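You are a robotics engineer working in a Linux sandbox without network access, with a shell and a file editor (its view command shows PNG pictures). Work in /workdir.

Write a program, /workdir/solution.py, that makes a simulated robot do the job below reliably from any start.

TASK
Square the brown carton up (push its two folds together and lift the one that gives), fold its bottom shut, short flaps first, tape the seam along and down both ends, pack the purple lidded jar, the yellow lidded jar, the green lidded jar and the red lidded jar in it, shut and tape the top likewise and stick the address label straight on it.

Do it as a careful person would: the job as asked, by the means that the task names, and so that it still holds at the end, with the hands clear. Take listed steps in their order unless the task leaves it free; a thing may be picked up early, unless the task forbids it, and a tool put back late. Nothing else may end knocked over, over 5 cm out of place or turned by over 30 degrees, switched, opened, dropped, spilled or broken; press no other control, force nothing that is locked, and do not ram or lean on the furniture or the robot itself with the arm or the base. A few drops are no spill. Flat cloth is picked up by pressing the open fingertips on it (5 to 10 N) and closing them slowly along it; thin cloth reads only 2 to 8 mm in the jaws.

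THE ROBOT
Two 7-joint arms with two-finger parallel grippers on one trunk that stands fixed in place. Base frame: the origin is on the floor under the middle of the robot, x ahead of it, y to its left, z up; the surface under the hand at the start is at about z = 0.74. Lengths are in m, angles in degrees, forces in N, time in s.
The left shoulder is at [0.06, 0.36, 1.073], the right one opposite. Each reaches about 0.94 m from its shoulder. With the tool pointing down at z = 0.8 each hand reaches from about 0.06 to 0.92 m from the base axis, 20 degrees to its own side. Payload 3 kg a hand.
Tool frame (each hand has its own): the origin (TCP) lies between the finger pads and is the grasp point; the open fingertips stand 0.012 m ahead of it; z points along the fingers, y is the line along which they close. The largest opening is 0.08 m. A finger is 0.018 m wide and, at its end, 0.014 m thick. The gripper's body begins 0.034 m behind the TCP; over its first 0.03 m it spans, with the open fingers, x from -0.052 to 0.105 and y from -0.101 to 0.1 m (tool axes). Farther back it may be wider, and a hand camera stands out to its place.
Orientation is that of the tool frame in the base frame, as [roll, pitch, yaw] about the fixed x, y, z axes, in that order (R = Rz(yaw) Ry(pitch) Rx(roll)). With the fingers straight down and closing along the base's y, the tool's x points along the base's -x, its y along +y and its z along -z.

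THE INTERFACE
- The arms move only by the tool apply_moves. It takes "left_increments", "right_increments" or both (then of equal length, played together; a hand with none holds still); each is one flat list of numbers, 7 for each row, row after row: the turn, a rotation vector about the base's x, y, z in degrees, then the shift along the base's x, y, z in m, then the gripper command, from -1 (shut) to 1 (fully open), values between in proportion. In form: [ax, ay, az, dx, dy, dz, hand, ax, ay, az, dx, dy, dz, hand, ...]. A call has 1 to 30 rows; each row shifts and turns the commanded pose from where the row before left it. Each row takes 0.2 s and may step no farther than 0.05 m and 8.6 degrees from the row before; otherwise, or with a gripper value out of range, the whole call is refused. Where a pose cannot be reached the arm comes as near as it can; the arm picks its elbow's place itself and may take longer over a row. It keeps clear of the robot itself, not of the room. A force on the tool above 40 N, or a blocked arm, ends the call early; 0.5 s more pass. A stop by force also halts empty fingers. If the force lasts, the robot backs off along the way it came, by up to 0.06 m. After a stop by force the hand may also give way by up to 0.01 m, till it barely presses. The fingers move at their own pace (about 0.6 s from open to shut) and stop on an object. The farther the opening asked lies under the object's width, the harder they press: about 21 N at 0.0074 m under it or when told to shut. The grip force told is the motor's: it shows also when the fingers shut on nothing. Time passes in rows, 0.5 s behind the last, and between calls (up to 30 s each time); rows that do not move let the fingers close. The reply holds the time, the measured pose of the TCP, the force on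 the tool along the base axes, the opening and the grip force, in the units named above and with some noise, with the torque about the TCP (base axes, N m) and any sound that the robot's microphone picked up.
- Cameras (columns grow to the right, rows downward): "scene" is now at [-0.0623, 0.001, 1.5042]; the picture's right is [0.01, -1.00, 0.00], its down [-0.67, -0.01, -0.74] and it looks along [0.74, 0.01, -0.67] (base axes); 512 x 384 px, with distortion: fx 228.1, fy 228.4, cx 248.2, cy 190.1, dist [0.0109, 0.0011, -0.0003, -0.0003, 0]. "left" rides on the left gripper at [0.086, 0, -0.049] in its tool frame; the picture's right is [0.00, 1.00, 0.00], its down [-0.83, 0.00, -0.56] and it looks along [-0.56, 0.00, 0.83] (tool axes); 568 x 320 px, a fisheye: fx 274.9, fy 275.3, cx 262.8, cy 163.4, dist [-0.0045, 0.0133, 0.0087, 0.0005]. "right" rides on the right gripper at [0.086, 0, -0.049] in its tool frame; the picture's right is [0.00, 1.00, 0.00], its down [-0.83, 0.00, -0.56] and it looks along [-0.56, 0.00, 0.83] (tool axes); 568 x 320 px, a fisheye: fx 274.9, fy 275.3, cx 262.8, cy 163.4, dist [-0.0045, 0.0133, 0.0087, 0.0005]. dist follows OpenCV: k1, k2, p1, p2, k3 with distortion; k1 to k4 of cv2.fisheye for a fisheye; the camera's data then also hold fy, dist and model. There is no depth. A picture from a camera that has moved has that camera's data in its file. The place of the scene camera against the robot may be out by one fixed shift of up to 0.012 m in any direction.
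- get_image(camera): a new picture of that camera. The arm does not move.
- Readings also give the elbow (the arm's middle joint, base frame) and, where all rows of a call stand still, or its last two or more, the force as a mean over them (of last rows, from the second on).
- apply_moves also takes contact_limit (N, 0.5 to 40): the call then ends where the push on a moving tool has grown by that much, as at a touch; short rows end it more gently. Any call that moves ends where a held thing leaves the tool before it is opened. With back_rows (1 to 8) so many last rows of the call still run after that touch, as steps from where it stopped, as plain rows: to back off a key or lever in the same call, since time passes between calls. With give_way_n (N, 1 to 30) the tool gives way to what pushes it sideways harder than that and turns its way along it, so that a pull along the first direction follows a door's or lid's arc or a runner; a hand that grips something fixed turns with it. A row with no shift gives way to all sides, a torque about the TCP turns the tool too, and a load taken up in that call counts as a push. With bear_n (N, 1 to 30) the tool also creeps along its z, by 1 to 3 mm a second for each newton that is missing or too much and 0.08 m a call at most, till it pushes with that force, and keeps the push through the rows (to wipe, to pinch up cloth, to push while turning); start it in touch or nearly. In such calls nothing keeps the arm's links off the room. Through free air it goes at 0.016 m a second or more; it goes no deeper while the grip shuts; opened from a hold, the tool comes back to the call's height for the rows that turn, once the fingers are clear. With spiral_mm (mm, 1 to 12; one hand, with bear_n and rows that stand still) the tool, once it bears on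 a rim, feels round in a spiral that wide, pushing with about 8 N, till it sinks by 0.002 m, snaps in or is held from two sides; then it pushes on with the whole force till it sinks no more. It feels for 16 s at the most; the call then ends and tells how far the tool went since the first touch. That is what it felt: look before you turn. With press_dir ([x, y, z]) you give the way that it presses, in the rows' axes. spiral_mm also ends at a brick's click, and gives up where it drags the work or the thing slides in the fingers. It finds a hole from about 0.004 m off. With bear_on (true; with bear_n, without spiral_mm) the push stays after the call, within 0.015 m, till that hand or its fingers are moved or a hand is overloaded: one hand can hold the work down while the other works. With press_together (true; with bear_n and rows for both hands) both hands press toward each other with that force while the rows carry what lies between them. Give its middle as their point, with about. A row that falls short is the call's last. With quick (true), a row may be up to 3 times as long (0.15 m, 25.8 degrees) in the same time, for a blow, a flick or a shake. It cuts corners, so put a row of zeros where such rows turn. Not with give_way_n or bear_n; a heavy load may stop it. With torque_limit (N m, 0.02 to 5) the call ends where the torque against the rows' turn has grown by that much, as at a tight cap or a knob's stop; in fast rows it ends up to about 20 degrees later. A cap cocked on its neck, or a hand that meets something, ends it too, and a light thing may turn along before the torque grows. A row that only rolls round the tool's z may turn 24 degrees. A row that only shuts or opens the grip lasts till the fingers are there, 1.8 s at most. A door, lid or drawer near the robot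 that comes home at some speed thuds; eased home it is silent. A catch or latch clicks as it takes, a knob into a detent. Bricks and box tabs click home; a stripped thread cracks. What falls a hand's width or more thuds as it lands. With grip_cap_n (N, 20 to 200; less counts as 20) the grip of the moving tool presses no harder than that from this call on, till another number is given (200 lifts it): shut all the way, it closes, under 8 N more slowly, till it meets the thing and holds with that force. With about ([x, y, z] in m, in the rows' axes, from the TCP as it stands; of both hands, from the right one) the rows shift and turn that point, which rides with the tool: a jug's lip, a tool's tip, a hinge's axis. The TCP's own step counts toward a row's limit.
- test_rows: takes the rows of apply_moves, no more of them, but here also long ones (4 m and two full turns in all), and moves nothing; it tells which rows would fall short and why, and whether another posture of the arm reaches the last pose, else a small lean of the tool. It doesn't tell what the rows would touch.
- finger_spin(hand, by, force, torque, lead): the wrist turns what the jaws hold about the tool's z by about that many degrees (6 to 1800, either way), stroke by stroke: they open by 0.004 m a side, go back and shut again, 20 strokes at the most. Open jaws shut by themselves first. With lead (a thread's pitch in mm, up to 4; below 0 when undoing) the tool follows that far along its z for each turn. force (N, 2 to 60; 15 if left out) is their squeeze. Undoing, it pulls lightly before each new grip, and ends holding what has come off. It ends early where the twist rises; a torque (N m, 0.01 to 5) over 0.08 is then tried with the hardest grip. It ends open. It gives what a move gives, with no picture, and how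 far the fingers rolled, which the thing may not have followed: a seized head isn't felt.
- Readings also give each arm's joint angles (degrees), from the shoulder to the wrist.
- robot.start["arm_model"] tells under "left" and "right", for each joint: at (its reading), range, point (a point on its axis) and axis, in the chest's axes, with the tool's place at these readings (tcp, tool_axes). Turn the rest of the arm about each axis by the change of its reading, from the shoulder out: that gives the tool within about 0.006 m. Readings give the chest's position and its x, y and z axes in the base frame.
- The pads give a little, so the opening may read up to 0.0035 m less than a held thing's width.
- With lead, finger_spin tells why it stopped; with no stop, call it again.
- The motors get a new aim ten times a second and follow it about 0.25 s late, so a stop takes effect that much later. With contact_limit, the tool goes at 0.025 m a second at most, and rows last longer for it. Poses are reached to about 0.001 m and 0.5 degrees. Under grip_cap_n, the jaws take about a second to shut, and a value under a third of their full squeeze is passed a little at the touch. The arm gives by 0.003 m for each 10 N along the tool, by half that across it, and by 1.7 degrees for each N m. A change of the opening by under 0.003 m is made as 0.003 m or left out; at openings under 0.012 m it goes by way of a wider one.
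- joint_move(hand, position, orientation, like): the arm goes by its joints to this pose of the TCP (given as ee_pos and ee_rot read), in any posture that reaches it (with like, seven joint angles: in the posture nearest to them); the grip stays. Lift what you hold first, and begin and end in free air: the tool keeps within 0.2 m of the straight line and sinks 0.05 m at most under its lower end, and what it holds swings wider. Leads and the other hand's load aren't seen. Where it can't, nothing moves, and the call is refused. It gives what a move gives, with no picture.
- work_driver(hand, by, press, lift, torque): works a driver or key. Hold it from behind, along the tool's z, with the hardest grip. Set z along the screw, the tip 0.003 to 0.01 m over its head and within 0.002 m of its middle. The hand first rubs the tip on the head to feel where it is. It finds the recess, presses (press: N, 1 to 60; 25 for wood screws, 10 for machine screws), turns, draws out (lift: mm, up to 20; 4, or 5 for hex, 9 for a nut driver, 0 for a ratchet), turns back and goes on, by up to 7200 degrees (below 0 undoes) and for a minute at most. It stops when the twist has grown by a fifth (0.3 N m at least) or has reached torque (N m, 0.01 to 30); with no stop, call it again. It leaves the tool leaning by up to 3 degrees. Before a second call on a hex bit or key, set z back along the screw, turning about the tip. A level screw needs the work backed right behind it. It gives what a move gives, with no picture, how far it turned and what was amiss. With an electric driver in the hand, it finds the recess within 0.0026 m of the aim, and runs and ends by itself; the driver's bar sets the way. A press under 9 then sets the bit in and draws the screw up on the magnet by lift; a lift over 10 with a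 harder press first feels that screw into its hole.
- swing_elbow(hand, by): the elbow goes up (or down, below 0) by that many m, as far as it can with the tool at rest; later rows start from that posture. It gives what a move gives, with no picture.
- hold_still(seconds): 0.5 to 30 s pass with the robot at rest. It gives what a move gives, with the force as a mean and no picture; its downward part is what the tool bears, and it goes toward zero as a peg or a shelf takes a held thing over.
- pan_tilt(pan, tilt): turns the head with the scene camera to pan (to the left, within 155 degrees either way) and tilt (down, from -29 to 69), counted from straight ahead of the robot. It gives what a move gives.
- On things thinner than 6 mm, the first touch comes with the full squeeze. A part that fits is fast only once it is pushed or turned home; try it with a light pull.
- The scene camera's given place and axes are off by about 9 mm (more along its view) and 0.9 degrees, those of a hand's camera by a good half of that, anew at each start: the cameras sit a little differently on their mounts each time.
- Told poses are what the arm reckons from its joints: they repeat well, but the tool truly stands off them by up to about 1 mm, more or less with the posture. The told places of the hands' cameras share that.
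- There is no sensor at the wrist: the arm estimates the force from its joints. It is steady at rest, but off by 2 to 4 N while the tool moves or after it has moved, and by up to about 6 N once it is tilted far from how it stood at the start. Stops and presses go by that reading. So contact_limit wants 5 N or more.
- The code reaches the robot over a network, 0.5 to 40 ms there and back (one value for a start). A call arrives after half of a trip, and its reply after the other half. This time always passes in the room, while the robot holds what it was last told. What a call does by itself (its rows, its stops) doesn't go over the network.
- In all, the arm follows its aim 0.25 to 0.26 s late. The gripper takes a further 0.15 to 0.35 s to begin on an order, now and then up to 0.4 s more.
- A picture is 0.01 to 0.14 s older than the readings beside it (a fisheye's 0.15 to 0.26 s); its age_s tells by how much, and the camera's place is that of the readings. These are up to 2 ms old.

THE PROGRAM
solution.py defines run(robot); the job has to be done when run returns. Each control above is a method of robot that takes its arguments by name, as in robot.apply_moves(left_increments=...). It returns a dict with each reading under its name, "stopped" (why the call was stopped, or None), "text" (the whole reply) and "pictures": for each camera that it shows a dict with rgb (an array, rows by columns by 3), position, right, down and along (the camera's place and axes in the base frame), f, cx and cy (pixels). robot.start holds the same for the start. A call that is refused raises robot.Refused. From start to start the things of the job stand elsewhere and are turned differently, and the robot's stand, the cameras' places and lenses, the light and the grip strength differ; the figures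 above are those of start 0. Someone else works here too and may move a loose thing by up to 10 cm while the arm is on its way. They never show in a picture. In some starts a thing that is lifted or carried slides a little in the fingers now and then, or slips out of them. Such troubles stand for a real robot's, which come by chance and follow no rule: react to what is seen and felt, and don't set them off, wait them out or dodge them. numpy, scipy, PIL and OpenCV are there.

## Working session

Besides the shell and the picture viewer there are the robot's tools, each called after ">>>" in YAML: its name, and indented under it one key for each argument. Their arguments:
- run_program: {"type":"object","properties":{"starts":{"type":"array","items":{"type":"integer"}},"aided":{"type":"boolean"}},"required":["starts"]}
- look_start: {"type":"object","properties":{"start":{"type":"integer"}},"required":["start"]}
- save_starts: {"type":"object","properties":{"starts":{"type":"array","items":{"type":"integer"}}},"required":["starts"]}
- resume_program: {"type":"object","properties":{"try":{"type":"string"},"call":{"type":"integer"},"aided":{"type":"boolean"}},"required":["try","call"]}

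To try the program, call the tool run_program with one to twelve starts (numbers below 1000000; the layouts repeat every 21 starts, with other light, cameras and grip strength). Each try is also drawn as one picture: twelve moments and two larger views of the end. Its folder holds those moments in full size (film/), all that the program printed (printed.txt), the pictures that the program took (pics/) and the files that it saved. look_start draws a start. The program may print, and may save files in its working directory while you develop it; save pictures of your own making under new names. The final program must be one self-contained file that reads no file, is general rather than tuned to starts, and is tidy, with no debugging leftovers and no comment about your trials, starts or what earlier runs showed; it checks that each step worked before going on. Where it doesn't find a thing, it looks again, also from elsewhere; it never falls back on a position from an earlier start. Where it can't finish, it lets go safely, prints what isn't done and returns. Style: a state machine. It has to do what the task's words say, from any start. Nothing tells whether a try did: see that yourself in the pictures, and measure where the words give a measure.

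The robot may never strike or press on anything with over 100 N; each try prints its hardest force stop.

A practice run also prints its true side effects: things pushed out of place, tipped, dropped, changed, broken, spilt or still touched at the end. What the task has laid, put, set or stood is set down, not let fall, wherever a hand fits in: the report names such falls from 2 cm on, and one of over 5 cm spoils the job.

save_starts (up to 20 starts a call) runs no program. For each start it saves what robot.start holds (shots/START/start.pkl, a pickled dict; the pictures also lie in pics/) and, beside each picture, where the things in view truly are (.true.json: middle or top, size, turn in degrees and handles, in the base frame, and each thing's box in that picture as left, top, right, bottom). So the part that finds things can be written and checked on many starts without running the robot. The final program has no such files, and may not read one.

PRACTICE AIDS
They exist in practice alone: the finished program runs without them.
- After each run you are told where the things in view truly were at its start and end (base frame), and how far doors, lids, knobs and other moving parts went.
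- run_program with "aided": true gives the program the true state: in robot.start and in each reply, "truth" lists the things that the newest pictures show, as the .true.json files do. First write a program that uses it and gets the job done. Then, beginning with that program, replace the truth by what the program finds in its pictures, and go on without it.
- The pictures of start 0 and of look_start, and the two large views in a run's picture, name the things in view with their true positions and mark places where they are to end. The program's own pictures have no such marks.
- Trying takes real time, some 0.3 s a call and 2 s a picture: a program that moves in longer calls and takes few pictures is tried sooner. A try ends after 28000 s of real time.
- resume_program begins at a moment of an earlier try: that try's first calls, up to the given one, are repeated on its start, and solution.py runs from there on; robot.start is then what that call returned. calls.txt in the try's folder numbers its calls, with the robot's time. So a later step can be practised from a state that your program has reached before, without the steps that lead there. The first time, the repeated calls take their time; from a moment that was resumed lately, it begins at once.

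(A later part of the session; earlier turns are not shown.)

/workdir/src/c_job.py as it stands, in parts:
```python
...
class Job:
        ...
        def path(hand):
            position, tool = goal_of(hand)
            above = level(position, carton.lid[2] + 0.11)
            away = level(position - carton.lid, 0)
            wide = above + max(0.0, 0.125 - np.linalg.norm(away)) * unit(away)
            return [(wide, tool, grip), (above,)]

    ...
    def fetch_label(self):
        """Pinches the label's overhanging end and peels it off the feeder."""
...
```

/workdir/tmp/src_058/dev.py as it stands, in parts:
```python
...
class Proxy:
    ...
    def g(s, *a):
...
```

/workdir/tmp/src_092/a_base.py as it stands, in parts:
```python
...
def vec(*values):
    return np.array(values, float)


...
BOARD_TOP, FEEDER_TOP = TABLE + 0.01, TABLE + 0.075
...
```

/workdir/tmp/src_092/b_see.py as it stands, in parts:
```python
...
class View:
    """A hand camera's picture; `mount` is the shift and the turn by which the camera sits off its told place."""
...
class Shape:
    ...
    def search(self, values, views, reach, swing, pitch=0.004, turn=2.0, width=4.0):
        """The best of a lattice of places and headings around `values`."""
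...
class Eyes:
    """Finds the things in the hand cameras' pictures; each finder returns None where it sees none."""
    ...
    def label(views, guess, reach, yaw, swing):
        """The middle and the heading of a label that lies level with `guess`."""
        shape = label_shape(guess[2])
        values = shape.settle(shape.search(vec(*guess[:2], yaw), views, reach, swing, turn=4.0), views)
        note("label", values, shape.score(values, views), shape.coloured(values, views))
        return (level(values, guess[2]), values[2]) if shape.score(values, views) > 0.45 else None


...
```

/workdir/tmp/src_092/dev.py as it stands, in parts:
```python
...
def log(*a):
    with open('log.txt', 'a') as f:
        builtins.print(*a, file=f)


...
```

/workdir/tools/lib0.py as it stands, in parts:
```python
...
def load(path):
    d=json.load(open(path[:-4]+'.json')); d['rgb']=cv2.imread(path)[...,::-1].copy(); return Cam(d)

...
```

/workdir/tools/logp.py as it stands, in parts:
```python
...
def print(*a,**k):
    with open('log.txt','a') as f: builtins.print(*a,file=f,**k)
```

View /workdir/runs/093_start76/film.png

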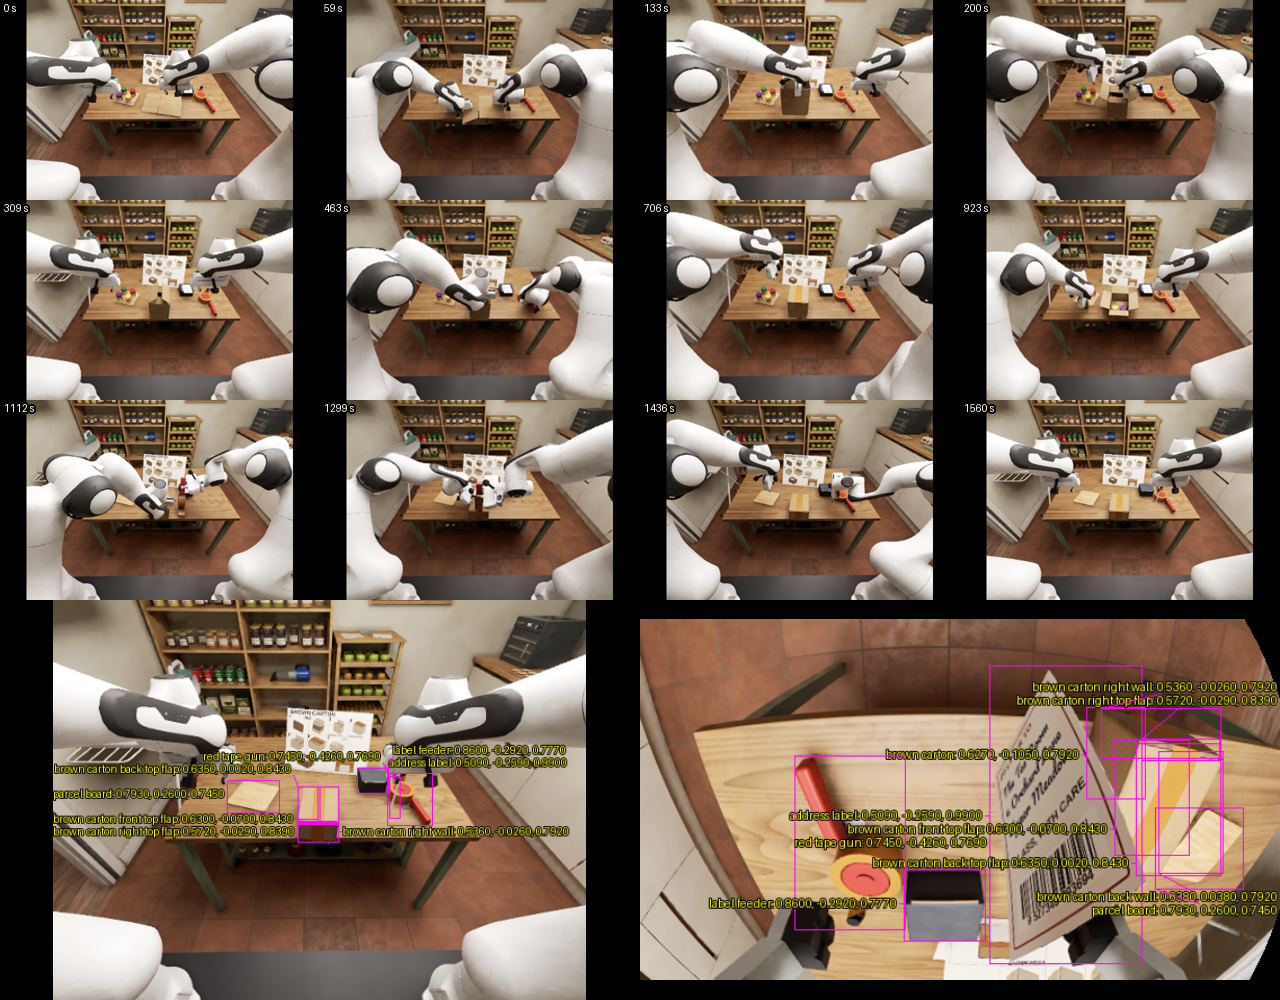

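```bash
cd /workdir && ls runs/093_start76/pics | tail -24 | grep png | tr '\n' ' '; grep -n "LABEL" runs/093_start76/log.txt | tail -13 | cut -c1-140; grep -o "g-\?0\.[0-9]" runs/093_start76/log.txt | sort | uniq -c; grep -o "g-\?0\.[0-9]" runs/093_start75/log.txt | sort | uniq -c; grep -n "def label_shape" -A22 src/b_see.py; cat tools/mont.py | head -20
```

```text
891_left.png 892_right.png 893_scene.png 902_left.png 903_right.png 906_right.png 911_right.png 912_left.png 913_right.png 914_scene.png 923_left.png 924_right.png 630:   LABEL [833,-291] yaw 0.2 score [[0.75]] ERR [-0.5,1.2,0.2]
729:   LABEL [833,-291] yaw 0.2 score [[0.67]] ERR [-1.3,0.9,0.2]
733:   LABEL [834,-293] yaw 0.4 score [[0.75]] ERR [-0.5,-0.6,0.4]
754:   LABEL [856,-312] yaw -0.0 score [[0.5]] ERR [206.9,-63.9,19.0]
758:   LABEL None score [[0.39]] 
773:   LABEL [856,-312] yaw 0.0 score [[0.53]] ERR [206.9,-62.8,20.0]
777:   LABEL None score [[0.39]] 
792:   LABEL [856,-313] yaw -1.1 score [[0.56]] ERR [206.6,-64.6,-27.1]
796:   LABEL None score [[0.41]] 
811:   LABEL [856,-312] yaw 0.0 score [[0.52]] ERR [206.6,-62.9,20.0]
815:   LABEL None score [[0.4]] 
830:   LABEL [856,-312] yaw 0.0 score [[0.51]] ERR [206.6,-61.9,15.0]
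834:   LABEL None score [[0.38]] 
    160 g0.0
    164 g0.0
      5 g0.3
385:def label_shape(z):
386-    return Shape(oblong(LABEL_LENGTH / 2, LABEL_WIDTH / 2, z), "white", oblong(0.048, 0.03, z, 0.03)[:, 0])
387-
388-
389-def clearest(marks):
390-    """The mean of the three best marks that the views give; the thing may be hidden in the others."""
391-    return np.sort(marks, axis=0)[-3:].mean(axis=0)
392-
393-
394-class GunShape(Shape):
395-    """Values: the x, y and yaw of the handle's middle, its height, and the gun's pitch and roll."""
396-
397-    def __init__(self, fallen):
398-        rims = [ring(level(middle, z), radius, count) for z in (0.025, -0.026) for middle, radius, count in
399-                ((GUN_ROLL, ROLL_RADIUS, 32), (GUN_ROLL, 0.037, 24), (GUN_ROLLER, 0.0115, 10))]
400-        handle = [oblong(*HANDLE[:2] / 2 - 0.001, z, 0.007) for z in (0.015, -0.015)]
401-        super().__init__(np.concatenate([*rims, *handle, dashed(GUN_PLATE)]), "red", np.linspace(-X, X, 6) * 0.05)
402-        self.leeway = (0.02, 0.02, 10, 0.02, 10, 20) if fallen else (0.02, 0.02, 10, 1e-5, 0.01, 0.01)
403-        self.rests = [(0, 0)]
404-        if fallen:      # it lies on one of four sides, or leans on something in any way
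405-            self.rests = [*itertools.product(range(-24, 25, 8), range(0, 360, 90)),
406-                          *itertools.product(range(32, 65, 8), range(0, 360, 45))]
407-
import sys,cv2,numpy as np
# mont.py out cols scale files... (suffix :r rotates 180)
out,cols,sc=sys.argv[1],int(sys.argv[2]),float(sys.argv[3])
ims=[]
for f in sys.argv[4:]:
    r=f.endswith(':r'); f=f[:-2] if r else f
    im=cv2.imread(f)
    if r: im=im[::-1,::-1].copy()
    im=cv2.resize(im,None,fx=sc,fy=sc,interpolation=cv2.INTER_CUBIC if sc>1 else cv2.INTER_AREA)
    cv2.putText(im,f.split('/')[-1][:-4],(3,12),0,0.45,(0,255,255),1)
    ims.append(im)
H=max(i.shape[0] for i in ims);W=max(i.shape[1] for i in ims)
ims=[cv2.copyMakeBorder(i,0,H-i.shape[0],0,W-i.shape[1],0) for i in ims]
while len(ims)%cols: ims.append(ims[0]*0)
cv2.imwrite(out,np.vstack([np.hstack(ims[i:i+cols]) for i in range(0,len(ims),cols)]))
```

```bash
cd /workdir && sed -n 1,330p src/b_see.py
```

```text
# ---------------------------------------------------------------- pictures


HUES = {"purple": (295, 25), "yellow": (54, 8), "green": (125, 30), "red": (4, 10)}     # middle and spread


class View:
    """A hand camera's picture; `mount` is the shift and the turn by which the camera sits off its told place."""

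    def __init__(self, picture, mount):
        self.rgb = np.ascontiguousarray(picture["rgb"])
        self.lens = np.array([[picture["f"], 0, picture["cx"]], [0, picture["fy"], picture["cy"]], [0, 0, 1]])
        self.bend = vec(*picture["dist"])
        axes = np.column_stack([picture[axis] for axis in ("right", "down", "along")])
        self.told = vec(*picture["position"]), Rotation.from_matrix(axes).as_matrix()
        self.remount(mount)

    def remount(self, mount):
        position, axes = self.told
        self.eye = position + axes @ mount[:3]
        self.axes = axes @ Rotation.from_rotvec(mount[3:]).as_matrix()

    def px(self, points):
        seen = (points - self.eye) @ self.axes
        aside = np.hypot(seen[..., 0], seen[..., 1]) + 1e-9
        angle = np.arctan2(aside, seen[..., 2])
        scale = angle * np.polyval([*self.bend[::-1], 1], np.minimum(angle, 1.4) ** 2) / aside
        return seen[..., :2] * scale[..., None] * np.diag(self.lens)[:2] + self.lens[:2, 2]

    def on(self, pixels, z):
        """Where the rays through these pixels meet the level z."""
        plain = cv2.fisheye.undistortPoints(np.reshape(pixels, (-1, 1, 2)).astype(float), self.lens, self.bend)
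        rays = np.column_stack([plain[:, 0], np.ones(len(plain))]) @ self.axes.T
        return self.eye + rays * (z - self.eye[2]) / rays[:, 2:]

    def sample(self, image, points, outside=0.0):
        return pick(image, self.px(points), outside)

    def shows(self, points):
        pixels = self.px(points)
        return ((pixels > 4) & (pixels < vec(*self.rgb.shape[1::-1]) - 5)).all(axis=-1)

    def ridges(self):
        """The picture's edges, thinned, as their clearness times the cosine and sine of twice their normal's angle."""
        lab = blurred(cv2.cvtColor(self.rgb.astype(np.float32) / 255, cv2.COLOR_RGB2Lab), 0.8)
        across, down = (cv2.Scharr(lab, -1, *order) / 32 for order in ((1, 0), (0, 1)))
        double = blurred(np.dstack([(across ** 2 - down ** 2).sum(axis=2), 2 * (across * down).sum(axis=2)]), 0.7)
        power, angle = cv2.cartToPolar(double[..., 0], double[..., 1])
        normal = np.dstack([np.cos(angle / 2), np.sin(angle / 2)])
        pixels = np.dstack(np.meshgrid(*map(np.arange, power.shape[::-1])))
        crest = (power >= pick(power, pixels + normal)) & (power > pick(power, pixels - normal))
        return double * (crest / (power + max(1.5, 4 * np.median(power))))[..., None]

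    @functools.lru_cache(32)
    def edges(self, width):
        spread = blurred(self.ridges, width) * (width * math.sqrt(2 * math.pi))
        return spread / np.maximum(1, np.linalg.norm(spread, axis=2, keepdims=True))

    @functools.lru_cache(32)
    def tint(self, colour):
        """How much each pixel is of this colour, from 0 to 1."""
        smooth = blurred(self.rgb.astype(np.float32) / 255, 1.0)
        hue, saturation, brightness = cv2.split(cv2.cvtColor(smooth, cv2.COLOR_RGB2HSV))
        if colour == "white":
            return np.clip(3 - saturation / 0.1, 0, 1) * (brightness > 0.5)
        middle, spread = HUES[colour]
        return np.exp(-0.5 * (((hue - middle + 180) % 360 - 180) / spread) ** 2) * np.clip(saturation / 0.12 - 1, 0, 1)

    def project(self, dashes):
        """The middles of short pieces of edge in the picture, and their normals."""
        ends = self.px(dashes)
        along = ends[..., 1, :] - ends[..., 0, :]
        along /= np.linalg.norm(along, axis=-1, keepdims=True) + 1e-9
        return ends.mean(axis=-2), along[..., ::-1] * (-1, 1)

    def support(self, pixels, normals, width):
        """How clearly the picture has edges with these normals at these pixels, from -1 to 1."""
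        found, x, y = pick(self.edges(width), pixels), normals[..., 0], normals[..., 1]
        return found[..., 0] * (x * x - y * y) + found[..., 1] * 2 * x * y


def pick(image, pixels, outside=0.0):
    table = np.reshape(pixels, (-1, pixels.shape[-2], 2)).astype(np.float32)
    values = cv2.remap(image, table, None, cv2.INTER_LINEAR, borderValue=(outside,) * 4)
    return values.reshape(pixels.shape[:-1] + image.shape[2:])


def blurred(image, width):
    return cv2.GaussianBlur(image, (0, 0), width)


def grid(corner, far_corner, pitch, z):
    x, y = (np.arange(a, b, pitch) for a, b in zip(corner, far_corner))
    return np.stack(np.broadcast_arrays(x[:, None], y[None, :], z), axis=-1)


def grain_matches(views, spots, reach):
    """Pairs of pixels that show the same spot of the table's grain, with how sharply each pair is fixed."""
    half, plans, matches = 14, [], []
    for view in views:
        grey = np.log(view.rgb.astype(np.float32).sum(axis=2) + 10)
        plan = view.sample(grey, spots, np.nan)
        plan[np.linalg.norm(spots - view.eye, axis=2) > 0.55] = np.nan
        plans.append(blurred(plan, 0.8) - cv2.blur(np.nan_to_num(plan), (11, 11)))
    wide, pitch = half + reach, spots[1, 0, 0] - spots[0, 0, 0]
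    for a, b in itertools.combinations(range(len(views)), 2):
        for i, j in itertools.product(*(range(wide, size - wide, half) for size in spots.shape[:2])):
            patch = plans[a][i - half:i + half, j - half:j + half]
            around = plans[b][i - wide:i + wide, j - wide:j + wide]
            if np.isnan(patch).any() or np.isnan(around).any():
                continue
            likeness = cv2.matchTemplate(around, patch, cv2.TM_CCOEFF_NORMED)
            m, n = np.unravel_index(likeness[1:-1, 1:-1].argmax(), (2 * reach - 1,) * 2)
            peak = likeness[m:m + 3, n:n + 3].astype(float)
            slope = vec(peak[2, 1] - peak[0, 1], peak[1, 2] - peak[1, 0]) / 2
            mixed = (peak[2, 0] + peak[0, 2] - peak[0, 0] - peak[2, 2]) / 4
            curve = np.array([[2 * peak[1, 1] - peak[0, 1] - peak[2, 1], mixed],
                              [mixed, 2 * peak[1, 1] - peak[1, 0] - peak[1, 2]]])
            sharpness, ways = np.linalg.eigh(curve)
            if peak[1, 1] < 0.6 or peak[1, 1] < peak.max() or sharpness[0] <= 0:
                continue
            shift = vec(m, n) + 1 - reach + np.linalg.solve(curve + 0.005 * np.eye(2), slope)
            weight = (ways * np.sqrt(np.maximum(sharpness - 0.02, 0))).T
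            matches.append((a, b, views[a].px(spots[i, j]), views[b].px(spots[i, j] + pitch * vec(*shift, 0)), weight))
    return [np.array(column) for column in zip(*matches)]


def find_mount(views, spots):
    """The camera's mount that makes its pictures of the table agree, and the misfits that remain."""
    mount = np.zeros(6)
    for reach, tolerances in ((12, (0.002, 0.0008, 0.0003)), (4, (0.0002,))):
        matches = grain_matches(views, spots, reach)
        if not matches:
            raise Setback("the table's grain does not show")
        first, second, here, there, weights = matches

        def misfit(trial):
            apart = np.zeros((len(weights), 3))
            for k, view in enumerate(views):
                view.remount(trial)
                for which, pixels, sign in ((first == k, here, 1), (second == k, there, -1)):
                    if which.any():
                        apart[which] += sign * view.on(pixels[which], TABLE)
            return np.einsum("nij,nj->ni", weights, apart[:, :2]).ravel()

        for tolerance in tolerances:
            mount = least_squares(misfit, mount, loss="cauchy", f_scale=tolerance, x_scale=[1, 1, 1, 3, 3, 3]).x
        errors = np.abs(misfit(mount)).reshape(-1, 2).max(axis=1)
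    return mount, errors


# ---------------------------------------------------------------- shapes


def dashed(corners, pitch=0.01):
    """Short pieces of edge along a line through the corners."""
    pieces = []
    for a, b in zip(corners, corners[1:]):
        count = max(1, round(float(np.linalg.norm(b - a)) / pitch + 0.01))
        shares = (np.arange(count)[:, None] + vec(0.4, 0.6)) / count
        pieces.append(a + shares[..., None] * (b - a))
    return np.concatenate(pieces)


def ring(middle, radius, count):
    angles = (np.arange(count)[:, None] + vec(0.4, 0.6)) * 2 * math.pi / count
    return middle + radius * np.stack([np.cos(angles), np.sin(angles), 0 * angles], axis=-1)


def oblong(half_x, half_y, z, pitch=0.01):
    return dashed([vec(i * half_x, j * half_y, z) for i, j in ((1, 1), (-1, 1), (-1, -1), (1, -1), (1, 1))], pitch)


class Shape:
    """A thing's edges; they depend on its x, y and yaw and on further values, each known to within its `leeway`."""
    leeway = (0.02, 0.02, 10)

    def __init__(self, outline=None, colour=None, spots=None):
        self.outline, self.colour, self.spots = outline, colour, spots

    def dashes(self, values):
        return self.outline @ rot(Z, values[2]).T + level(values, 0)

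    def unhidden(self, values, view):
        return np.ones(len(self.outline), bool)

    def visible(self, values, view):
        return view.shows(self.dashes(values)[:, 0]) & self.unhidden(values, view)

    def coloured(self, values, views, shifts=np.zeros((1, 3))):
        """How well the thing's colour shows where it should, from 0 to 1."""
        if self.colour is None:
            return np.ones(len(shifts))
        spots = self.spots @ rot(Z, values[2]).T + level(values, 0) + shifts[:, None]
        return np.max([view.sample(view.tint(self.colour), spots).mean(axis=1) for view in views], axis=0)

    def score(self, values, views):
        dashes = self.dashes(values)
        found = np.concatenate([view.support(*view.project(dashes), 1.2)[self.visible(values, view)] for view in views])
        least = 0.8 * max(self.unhidden(values, view).sum() for view in views)
        return found.sum() / max(len(found), least) * min(1.0, 1.5 * self.coloured(values, views)[0])

    def search(self, values, views, reach, swing, pitch=0.004, turn=2.0, width=4.0):
        """The best of a lattice of places and headings around `values`."""
        steps = np.arange(-round(reach / pitch), round(reach / pitch) + 1) * pitch
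        shifts = vec(*[(x, y, 0) for x in steps for y in steps])
        masks = [np.flatnonzero(self.unhidden(values, view)) for view in views]
        thin = 1 + sum(map(len, masks)) // 250
        best, best_values = -np.inf, None
        for more in np.arange(-round(swing / turn), round(swing / turn) + 1) * turn:
            trial = np.array(values, float)
            trial[2] += more
            dashes = self.dashes(trial)
            total = sum(view.support(*view.project(dashes[mask[::thin]] + shifts[:, None, None]), width).sum(axis=1)
                        for view, mask in zip(views, masks)) * self.coloured(trial, views, shifts)
            if total.max() > best:
                trial[:2] += shifts[total.argmax(), :2]
                best, best_values = total.max(), trial
        return best_values

    def sweep(self, values, views, index, choices, trust=1.0):
        """The best of these choices for one value, judged by the edges that it moves; `trust` favours small changes."""
        step = np.eye(len(values))[index]
        moved = np.abs(self.dashes(values + step) - self.dashes(values)).max(axis=(1, 2)) > 5e-4

        def merit(trial):
            dashes = self.dashes(trial)[moved]
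            found = np.concatenate([view.support(*view.project(dashes), 2.5)[self.visible(trial, view)[moved]]
                                    for view in views])
            weight = trust if abs(trial[index] - values[index]) < 15 else 1.0
            return max(0.1, (found - 0.15).sum()) * weight * self.coloured(trial, views)[0] ** 2

        return max((values + step * (choice - values[index]) for choice in choices), key=merit)

    def settle(self, values, views, windows=(4, 3, 2.2, 1.6, 1.2, 1.0, 1.0)):
        """Draws the shape onto the nearest edges in the pictures."""
        start, leeway = np.array(values, float), vec(*self.leeway)
        values, offsets = start.copy(), np.arange(-10, 10.1, 0.5)
        for window in windows:
            masks = [self.visible(values, view) for view in views]
            nudged = np.array([self.dashes(values + 0.01 * step) for step in [0 * leeway, *np.diag(leeway)]])
            slopes, profiles = [], []
            for view, mask in zip(views, masks):
                if mask.any():
                    pixels, normals = view.project(nudged[:, mask])
                    slopes.append(((pixels[1:] - pixels[0]) * normals[0]).sum(axis=2).T / 0.01)
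                    across = pixels[0, :, None] + offsets[:, None] * normals[0, :, None]
                    profiles.append(np.maximum(0, view.support(across, normals[0, :, None], 0.8)) ** 2)
            if not slopes:
                break
            slopes, profiles, change = np.concatenate(slopes), np.concatenate(profiles), 0 * leeway
            for _ in range(4):
                near = profiles * np.exp(-0.5 * ((offsets - (slopes @ change)[:, None]) / window) ** 2)
                mass = near.sum(axis=1) + 1e-9
                weighed = slopes.T * mass / (mass + 1)
                change = np.linalg.solve(weighed @ slopes + 30 * np.eye(len(leeway)),
                                         weighed @ (near @ offsets / mass) + 30 * (start - values) / leeway)
            values += change * leeway
        return values


class Cardboard(Shape):
    """The carton's twelve plates."""
    LENGTH, WIDTH = 0.19, 0.14

    def tube(self, corner, upper, lower):
        """Middles, axes and half sizes of the plates; x runs along the long walls and z along the tube."""
        side, plates = heading(corner), []
        walls = ((side * self.WIDTH / 2, Y), (-side * self.WIDTH / 2, -Y),
                 (-X * self.LENGTH / 2, heading(corner + 90)), (X * self.LENGTH / 2, heading(corner - 90)))
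        for k, (middle, outward) in enumerate(walls):
            middle, along = middle + outward * CARD / 2, vec(-outward[1], outward[0], 0)
            length, inset = (self.LENGTH, 0.0) if k < 2 else (self.WIDTH, CARD)
            plates.append((middle, (along, Z, outward), (length / 2, WALL / 2, CARD / 2)))
            for end, angle in ((Z, upper[k]), (-Z, lower)):
                way, normal = cosd(angle) * end - sind(angle) * outward, cosd(angle) * outward + sind(angle) * end
                plates.append((middle + (WALL / 2 - inset) * end + FLAP / 2 * way, (along, way, normal),
                               (length / 2 - CARD, FLAP / 2, CARD / 2)))
        return [np.array(part) for part in zip(*plates)]

    def locate(self, start, views, least):
        """Looks near `start` first, and farther off unless the carton is plainly there."""
        found = []
        for lattice in ((0.024, 8), (0.15, 39, 0.006, 3.0, 6.0)):
            values = self.unfold(self.settle(self.search(start, views, *lattice), views), views)
            found.append((self.score(values, views), values))
            note("card", values, found[-1][0])
            if found[-1][0] > least and np.linalg.norm((values - start)[:2]) < 0.02 and abs(values[2] - start[2]) < 7:
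                break
        score, values = max(found, key=lambda pair: pair[0])
        return values if score > least else None

    def dashes(self, values):
        middles, axes, halves = self.plates(values)
        if self.outline is None:
            self.outline = [np.concatenate([oblong(x, y, z, 0.014), oblong(x, y, -z, 0.014)]) for x, y, z in halves]
        return np.concatenate([own @ turn + middle for own, turn, middle in zip(self.outline, axes, middles)])

    def unhidden(self, values, view):
        points = self.dashes(values).mean(axis=1)
        middles, axes, halves = self.plates(values)
        eye = np.einsum("pij,pj->pi", axes, view.eye - middles)[:, None]
        rays = np.einsum("pij,nj->pni", axes, points - view.eye) + 1e-12
        faces = (np.array([halves, -halves])[:, :, None] * vec(0.99, 0.99, 0.9) - eye) / rays
        enters, leaves = faces.min(axis=0).max(axis=2), faces.max(axis=0).min(axis=2)
        return ~((enters < leaves) & (enters < 0.998)).any(axis=0)


class FlatShape(Cardboard):
    """Values: x, y, yaw and the angle by which the carton has opened."""
    leeway = (0.02, 0.02, 10, 10)

    def unfold(self, values, views):
        return self.settle(self.sweep(values, views, 3, range(1, 120, 2)), views)

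    def plates(self, values):
        middles, axes, halves = self.tube(values[3], (0, 0, 0, 0), 0)
        turn = np.array([-Y, Z, -X]) @ rot(Z, values[2]).T
        return (middles + heading(values[3]) * self.WIDTH / 2) @ turn + level(values, TABLE + CARD), axes @ turn, halves


class StandingShape(Cardboard):
    """Values: x, y, yaw, skew and the angles of the upper flaps."""
    leeway = (0.02, 0.02, 10, 5, 30, 30, 30, 30)

    def __init__(self, upright):
        super().__init__()
```

```bash
cd /workdir && ls runs/093_start76/pics | grep png | tail -40 | head -14 | tr '\n' ' '; sed -n 408,575p src/b_see.py
```

```text
807_left.png 808_right.png 809_scene.png 818_left.png 819_right.png 822_right.png 827_right.png 828_left.png 829_right.png 830_scene.png 839_left.png 840_right.png 843_right.png 848_right.png     @staticmethod
    def gun(values):
        return Gun(level(values, values[3]), values[2], *values[4:])

    def dashes(self, values):
        gun = self.gun(values)
        return self.outline @ gun.turn.T + gun.handle

    def coloured(self, values, views, shifts=np.zeros((1, 3))):
        gun = self.gun(values)
        spots = self.spots @ gun.turn.T + gun.handle + shifts[:, None]
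        return clearest([view.sample(view.tint("red"), spots) for view in views]).mean(axis=1)

    def score(self, values, views):
        return clearest([Shape.score(self, values, [view]) for view in views])

    def unhidden(self, values, view):
        gun, inward = self.gun(values), np.cross(np.diff(GUN_PLATE, axis=0), Z)
        to_eye = np.outer(np.arange(0.004, 0.12, 0.003), unit(view.eye - gun.handle) @ gun.turn)
        sight = self.outline.mean(axis=1)[:, None] + to_eye
        in_handle = (np.abs(sight) < HANDLE / 2 - 0.0015).all(axis=2)
        in_roll = np.linalg.norm((sight - GUN_ROLL)[..., :2], axis=2) < ROLL_RADIUS - 0.001
        in_roll &= np.abs(sight[..., 2]) < 0.025
        in_plate = (sight @ inward.T > (GUN_PLATE[1:] * inward).sum(axis=1)).all(axis=2)
        in_plate &= np.abs(sight[..., 2] + 0.028) < 0.0016
        return ~(in_roll | in_handle | in_plate).any(axis=1)

    def trials(self, views):
        """Every way for the gun to rest on the table that has red where its handle is, and its support by edges."""
        for pitch, roll in self.rests:
            z = TABLE + 0.001 - self.dashes(vec(0, 0, 0, 0, pitch, roll))[..., 2].min()
            spots = grid((0.42, -0.72), (1.1, 0.2), 0.008, z)
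            places = spots[clearest([view.sample(view.tint("red"), spots) for view in views]) > 0.6] * (1, 1, 0)
            for yaw in range(0, 360, 8) if len(places) else ():
                values = vec(0, 0, yaw, z, pitch, roll)
                colour = self.coloured(values, views, places)
                reddest = np.argsort(-colour)[:12]
                if colour.max() > 0.7:
                    dashes = self.dashes(values) + places[reddest, None, None]
                    values[:2] = places[reddest[0], :2]
                    merit = colour[reddest] * clearest([
                        view.support(*view.project(dashes[:, self.unhidden(values, view)][:, ::2]), 4.0).sum(axis=1)
                        for view in views])
                    values[:2] = places[reddest[merit.argmax()], :2]
                    yield merit.max(), values

    def locate(self, starts, views, least):
        settled = [self.settle(self.settle(values, views, (6, 5, 4, 3)), views) for values in starts]
        score, values = max(((self.score(values, views), values) for values in settled),
                            key=lambda pair: pair[0], default=(0, None))
        note("gun", values, score)
        return self.gun(values) if score > least else None


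class Eyes:
    """Finds the things in the hand cameras' pictures; each finder returns None where it sees none."""

    def __init__(self, arms):
        self.arms = arms
        self.mount = {h: np.zeros(6) for h in HANDS}
        self.latest = []

    def glance(self, hand):
        return View(self.arms.call("get_image", camera=hand)["pictures"][hand], self.mount[hand])

    def shoot(self, *hands):
        """Pictures from hands that have come to rest."""
        self.arms.wait(0.5)
        self.latest = [self.glance(hand) for hand in hands]
        return self.latest

    def calibrate(self, hand, views):
        """Learns from views of the table how the camera truly sits."""
        middle = np.mean([view.eye[1] for view in views])
        self.mount[hand], errors = find_mount(views, grid((0.55, middle - 0.3), (0.95, middle + 0.3), 0.0015, TABLE))
        return np.sum(errors < 0.0003) > 200

    @staticmethod
    def table_edge(views):
        spots = grid((0.45, -0.5), (0.7, 0.5), 0.001, TABLE)[:, ::10]
        steps = 0
        for view in views:
            lab = view.sample(cv2.cvtColor(view.rgb.astype(np.float32) / 255, cv2.COLOR_RGB2Lab), spots, np.nan)
            steps += np.nansum(np.minimum(np.linalg.norm(lab[4:] - lab[:-4], axis=2), 20), axis=1)
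        return float(spots[2 + np.argmax(steps), 0, 0])

    @staticmethod
    def flat(views, guess):
        shape, start = FlatShape(), vec(*guess.middle[:2], guess.yaw, guess.angle)
        values = shape.locate(start, views, 0.3)
        return None if values is None else Flat(values, values[2], values[3])

    @staticmethod
    def carton(views, guess):
        shape = (TapedShape if guess.shut else StandingShape)(guess.upright)
        start = vec(*guess.lid[:2], guess.yaw, guess.skew, *(guess.flaps[flap] for flap in FLAPS))
        values = shape.locate(start, views, 0.3)
        if values is None:
            return None
        return Carton(values, values[2], guess.upright, values[3], dict(zip(FLAPS, values[4:])), guess.shut)

    @staticmethod
    def taped(views, carton, strip, facing):
        """The share of a line on the carton that lies under tape, which is redder than the card beside it."""
        lines, leads = np.linspace(*strip, 16) + vec(-0.05, -0.008, 0.008, 0.05)[:, None, None] * carton.v, []
        for view in views:
            if (view.eye - strip[0]) @ facing > 0.03:
                warmth = np.log((view.rgb[..., 0] + 5.0) / (view.rgb[..., 2] + 5.0)).astype(np.float32)
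                rows = view.sample(blurred(warmth, 1.5), lines)
                leads.append(rows[1:3].min(axis=0) - rows[[0, 3]].mean(axis=0))
        note("tape", 0, np.max(leads, axis=0))
        return np.mean(np.max(leads, axis=0) > 0.2)

    @staticmethod
    def jar(views, colour, guess, reach, floors=(BOARD_TOP, TABLE)):
        """The middle of a standing jar's lid."""
        found = []
        for top in np.add(floors, JAR_HEIGHT):
            shape = lid_shape(colour, top)
            values = shape.settle(shape.search(level(guess, 0), views, reach, 0), views)
            found.append((shape.score(values, views), top, values))
        score, top, values = max(found, key=lambda item: item[:2])
        note("jar", values, [f[0] for f in found], shape.coloured(values, views))
        if score < 0.35 or score < 0.6 and score < FallenJarShape(colour).fit(views, values, 0.06)[0]:
            return None
        return level(values, top)

    @staticmethod
    def fallen_jar(views, colour, guess, reach):
        """The middle of a jar that lies on its side, and the heading of its foot."""
        score, values = FallenJarShape(colour).fit(views, guess, reach)
        note("fallen", values, score)
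        return (level(values, TABLE + LID_RADIUS), values[2]) if score > 0.35 else None

    def in_carton(self, views, colour, carton):
        """Whether the jar stands in the carton; one camera at least can see it there."""
        lids = (self.jar([view], colour, carton.lid, 0.08, (TABLE + 2 * CARD,)) for view in views)
        return any(lid is not None and carton.contains(lid) for lid in lids)

    @staticmethod
    def gun(views, fallen=False):
        """One view shows a gun that lies on its plate; it takes several to tell how else it may have fallen."""
        shape = GunShape(fallen)
        likeliest = sorted(shape.trials(views), key=lambda trial: -trial[0])[:8]
        return shape.locate([values for _, values in likeliest], views, 0.3 if fallen else 0.45)

    @staticmethod
    def gun_again(views, gun):
        return GunShape(False).locate([vec(*gun.handle[:2], gun.yaw, gun.handle[2], 0, 0)], views, 0.35)

    @staticmethod
    def handle_seated(view):
        """A gun that sits right in the fingers has its handle close before the lens."""
        covered = (view.rgb.max(axis=2) < 50) | (view.tint("red") > 0.5)
        note("seat", 0, [covered.mean(), np.mean(view.rgb.max(axis=2) < 50)])
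        return covered.mean() > 0.35

    @staticmethod
    def label(views, guess, reach, yaw, swing):
        """The middle and the heading of a label that lies level with `guess`."""
        shape = label_shape(guess[2])
        values = shape.settle(shape.search(vec(*guess[:2], yaw), views, reach, swing, turn=4.0), views)
        note("label", values, shape.score(values, views), shape.coloured(values, views))
        return (level(values, guess[2]), values[2]) if shape.score(values, views) > 0.45 else None


def note(*a):
    pass
```

```bash
cd /workdir && ls runs/093_start76/pics | grep png | tail -48 | head -10 | tr '\n' ' '; P=runs/093_start76/pics; python3 tools/mont.py tmp/a.png 2 1 $P/807_left.png $P/808_right.png $P/822_right.png $P/827_right.png; ls $P | wc -l
```

```text
781_left.png 782_right.png 785_left.png 786_right.png 790_left.png 791_right.png 794_right.png 799_right.png 807_left.png 808_right.png 390
```

View /workdir/tmp/a.png

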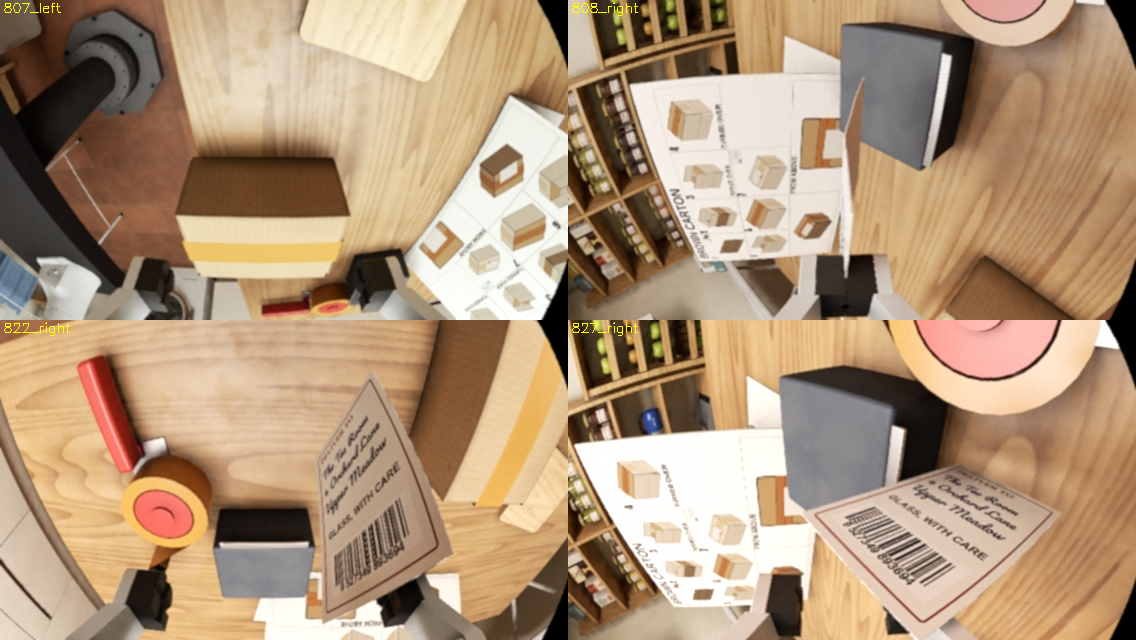

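```bash
cd /workdir && cat > tmp/q2.py <<'E'
import glob,re,collections,numpy as np
S=collections.defaultdict(list)
for f in sorted(glob.glob('runs/0[789]*_start*/log.txt')):
    if int(f[5:8])<79: continue
    st=''
    for l in open(f):
        if l.startswith('=='): st=l.split()[1]
        m=re.match(r'   ([A-Z_]+) (\S+).* score (\[.*\]) ?(ERR.*)?$',l.rstrip())
        if m and m.group(2)!='None':
            try: sc=eval(m.group(3).split(' ERR')[0])
            except Exception: continue
            if not sc: continue
            k=m.group(1)
            if k=='HANDLE_SEATED': k+=m.group(2); v=sc[-1][0]
            elif k=='TAPED': v=sc[-1]
            else: v=max(max(np.ravel(x)) for x in sc) if k!='JAR' else max(sc[0])
            S[k+' '+(st if k in('LABEL','JAR','GUN') else '')].append((v,f[5:-8].replace('_start','s')))
        m=re.search(r'pinch_flap:\d+ \|L .* g([\d.]+)',l)
        if m and float(m.group(1))<8: S['pinch gap'].append((float(m.group(1)),f[5:-8]))
        m=re.search(r'grasp:\d+ \|L .* g([\d.]+)',l)
        if m and st=='take_jar': S['jar gap'].append((float(m.group(1)),f[5:-8]))
for k,v in sorted(S.items()):
    v.sort(); print(f'{k:28s} n={len(v):4d} low',[(a,b) for a,b in v[:3]],'p10',v[len(v)//10][0],'med',v[len(v)//2][0],'max',v[-1][0])
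E
python3 tmp/q2.py | cut -c1-200; cat tools/off.py | head -40
```

```text
CARTON                       n= 908 low [(np.float64(0.32), '082s1'), (np.float64(0.33), '082s1'), (np.float64(0.34), '082s1')] p10 0.42 med 0.46 max 0.6
FALLEN_JAR                   n=   2 low [(np.float64(0.54), '086s14'), (np.float64(0.59), '086s14')] p10 0.54 med 0.59 max 0.59
FLAT                         n= 297 low [(np.float64(0.38), '087s2'), (np.float64(0.38), '088s2'), (np.float64(0.38), '093s72')] p10 0.41 med 0.48 max 0.58
GUN seize_gun                n= 437 low [(np.float64(0.32), '087s6'), (np.float64(0.34), '082s18'), (np.float64(0.35), '082s18')] p10 0.49 med 0.58 max 0.68
GUN size_up                  n=  11 low [(np.float64(0.56), '083s62'), (np.float64(0.57), '083s64'), (np.float64(0.57), '083s66')] p10 0.57 med 0.58 max 0.59
GUN take_gun                 n= 260 low [(np.float64(0.52), '090s7'), (np.float64(0.55), '082s18'), (np.float64(0.55), '087s2')] p10 0.56 med 0.58 max 0.64
GUN take_stock               n=  31 low [(np.float64(0.56), '083s62'), (np.float64(0.57), '083s64'), (np.float64(0.57), '083s64')] p10 0.57 med 0.58 max 0.59
GUN_AGAIN                    n= 260 low [(np.float64(0.47), '087s6'), (np.float64(0.47), '092s14'), (np.float64(0.47), '092s14')] p10 0.48 med 0.51 max 0.57
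HANDLE_SEATEDFalse           n=  53 low [(0.09, '082s66'), (0.11, '090s9'), (0.13, '082s64')] p10 0.14 med 0.22 max 0.35
HANDLE_SEATEDTrue            n=1160 low [(0.36, '092s62'), (0.37, '092s14'), (0.37, '092s62')] p10 0.53 med 0.57 max 0.69
JAR take_jar                 n= 360 low [(0.44, '093s72'), (0.56, '086s14'), (0.59, '086s14')] p10 0.77 med 0.83 max 0.92
JAR take_stock               n= 255 low [(0.56, '086s14'), (0.58, '086s14'), (0.58, '086s14')] p10 0.72 med 0.89 max 0.96
LABEL check_label            n=  24 low [(np.float64(0.63), '086s66'), (np.float64(0.72), '086s0'), (np.float64(0.73), '086s62')] p10 0.73 med 0.78 max 0.88
LABEL fetch_label            n=  56 low [(np.float64(0.5), '093s76'), (np.float64(0.51), '093s76'), (np.float64(0.52), '093s76')] p10 0.58 med 0.76 max 0.85
LABEL seize_gun              n=  75 low [(np.float64(0.7), '090s9'), (np.float64(0.71), '090s3'), (np.float64(0.72), '090s3')] p10 0.73 med 0.78 max 0.82
TAPED                        n= 172 low [(0.48, '091s1'), (0.48, '093s80'), (0.5, '082s58')] p10 0.56 med 0.72 max 1.03
jar gap                      n= 206 low [(23.4, '086_start66'), (49.5, '093_start73'), (49.5, '093_start73')] p10 49.7 med 50.0 max 50.3
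pinch gap                    n=  72 low [(3.1, '087_start13'), (3.1, '090_start13'), (3.2, '082_start14')] p10 3.2 med 3.3 max 3.4
"""offline harness: from off import *  (loads src/a_base + b_see)"""
import glob,pickle,cv2,numpy as np,time,sys,os
exec(open('/workdir/src/a_base.py').read()); exec(open('/workdir/src/b_see.py').read())
np.set_printoptions(precision=2,suppress=True,linewidth=170)
def rundir(r):
    r,_,s=str(r).partition('s'); return glob.glob(f'/workdir/runs/{int(r):03d}_'+(f'start{s}' if s else '*'))[0]
def rec(d,n):
    r=pickle.load(open(f'{d}/view_{n:04d}.pkl','rb'))
    r['pic']['rgb']=cv2.imdecode(np.frombuffer(r['pic']['rgb'],np.uint8),1); return r
def recs(d,a=0,b=9999):
    return [rec(d,n) for n in sorted(int(f[-8:-4]) for f in glob.glob(d+'/view_*.pkl')) if a<=n<=b]
def rich(v):
    if isinstance(v,tuple) and len(v)==3 and isinstance(v[0],str) and v[0]=='__obj__':
        o=object.__new__(globals()[v[1]]); o.__dict__.update(v[2]); return o
    return v
def cases(d,method='*'):
    for f in sorted(glob.glob(f'{d}/case_*_{method}.pkl')):
        c=pickle.load(open(f,'rb')); c['args']=[rich(a) for a in c['args']]; c['out']=rich(c['out']); yield c
def tile(ims,cols,out='/workdir/tmp/a.png',sc=1):
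    ims=[cv2.resize(i,None,fx=sc,fy=sc,interpolation=cv2.INTER_AREA if sc<1 else cv2.INTER_CUBIC) if sc!=1 else i for i in ims]
    ims=[np.dstack([i]*3) if i.ndim==2 else i for i in ims]
    H=max(i.shape[0] for i in ims);W=max(i.shape[1] for i in ims)
    ims=[cv2.copyMakeBorder(i,0,H-i.shape[0],0,W-i.shape[1],0) for i in ims]
    while len(ims)%cols: ims.append(ims[0]*0)
    cv2.imwrite(out,np.vstack([np.hstack(ims[i:i+cols]) for i in range(0,len(ims),cols)])[...,::-1])
def dots(view,P,col=(0,255,255),im=None,k=2,flip=True):
    im=cv2.resize(view.rgb,None,fx=k,fy=k,interpolation=cv2.INTER_CUBIC) if im is None else im
    for x,y in (view.px(P).reshape(-1,2)+0.5)*k-0.5:
        if 0<=x<im.shape[1]-1 and 0<=y<im.shape[0]-1: im[int(round(y)),int(round(x))]=col; im[int(round(y))+1 if y<im.shape[0]-2 else 0,int(round(x))]=col
    return im
def up(view,im): return im[::-1,::-1].copy() if view.axes[2,1]>0 else im
def true_carton(T,guess):
    walls=['brown carton','brown carton back wall','brown carton left wall','brown carton right wall']
    f,k,l,r=(vec(*T[n]['centre']) for n in walls); mid=(f+k+l+r)/4
    u=unit(level(r-l,0)); u*=np.sign(u@guess.u); w=unit(level(k-f,0)); w*=np.sign(w@guess.v)
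    yaw=math.degrees(math.atan2(u[1],u[0])); c=Carton(mid,yaw,guess.upright,math.degrees(math.atan2(w[1],w[0]))-90-yaw)
    for name,p in zip(('front','back','left','right'),(f,k,l,r)):
        key=('left' if (p-mid)@c.v>0 else 'right') if name in('front','back') else ('far' if (p-mid)@c.u>0 else 'near')
        c.flaps[key]=T.get(f"brown carton {name} {'top' if guess.upright else 'bottom'} flap",{}).get('now',np.nan)
    return c
```

```bash
cd /workdir && grep -h "^   LABEL \[" runs/0[6-9]*/log.txt | grep -v "ERR \[20" | grep -o "score \[\[[0-9.]*" | cut -c9- | sort -n | head -12 | tr '\n' ' '; echo; grep -B3 -A3 "score \[\[0.44" runs/093_start72/log.txt | grep -B2 -A2 JAR | cut -c1-170; cat > tmp/q3.py <<'E'
import sys; sys.path.insert(0,'tools')
from off import *
import json
d='runs/093_start76'
S=pickle.load(open(sorted(glob.glob(d+'/snap_*fetch_label.pkl'))[0],'rb'))
def view(n):
    j=json.load(open(f'{d}/pics/{n}.json')); j['rgb']=cv2.imread(f'{d}/pics/{n}.png')[...,::-1]
    return View(j,S['eyes']['mount']['right'])
def note(*a): print('   ',np.round(a[1],3),round(float(a[2]),2),a[3])
import off; off.note=note
for n in ('794_right','799_right','808_right','822_right','827_right'):
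    print(n, Eyes.label([view(n)],vec(0.834,-0.293,FEEDER_TOP),0.012,0.4,4))
E
python3 tmp/q3.py
```

```text
0.49 0.58 0.6 0.61 0.63 0.65 0.65 0.67 0.67 0.68 0.68 0.68 
255 t474 take_jar:1731 |R [550,-331,1001] F[-1.2,-1.1,1.4] g79.4
256 t478 find:1099 |L [681,240,980] F[0.5,0.0,0.5] g80.0
   JAR purple [759,312,814] score [[0.86,0.64]] ERR [-0.7,0.1,0.0]
   JAR yellow [763,223,814] score [[0.44,0.34]] ERR [-0.0,0.5,0.0]
   JAR green [845,315,814] score [[0.89,0.77]] ERR [-1.2,0.2,0.0]
   JAR red [848,226,814] score [[0.82,0.68]] ERR [-0.9,0.9,0.0]
259 t482 take_jar:1739 |L [760,312,872] F[-0.1,-0.9,-0.7] g68.0
    [ 0.83 -0.29  0.27] 0.67 [1.]
794_right (array([ 0.83, -0.29,  0.81]), np.float64(0.26946739355985094))
    [ 0.83 -0.29  0.44] 0.75 [1.]
799_right (array([ 0.83, -0.29,  0.81]), np.float64(0.43609480117571403))
    [ 0.83 -0.27  0.54] 0.0 [0.]
808_right None
    [ 0.85 -0.31 -0.92] 0.49 [1.]
822_right (array([ 0.86, -0.31,  0.81]), np.float64(-0.9230375853737735))
    [ 0.83 -0.28 -1.39] 0.12 [0.98]
827_right None
```

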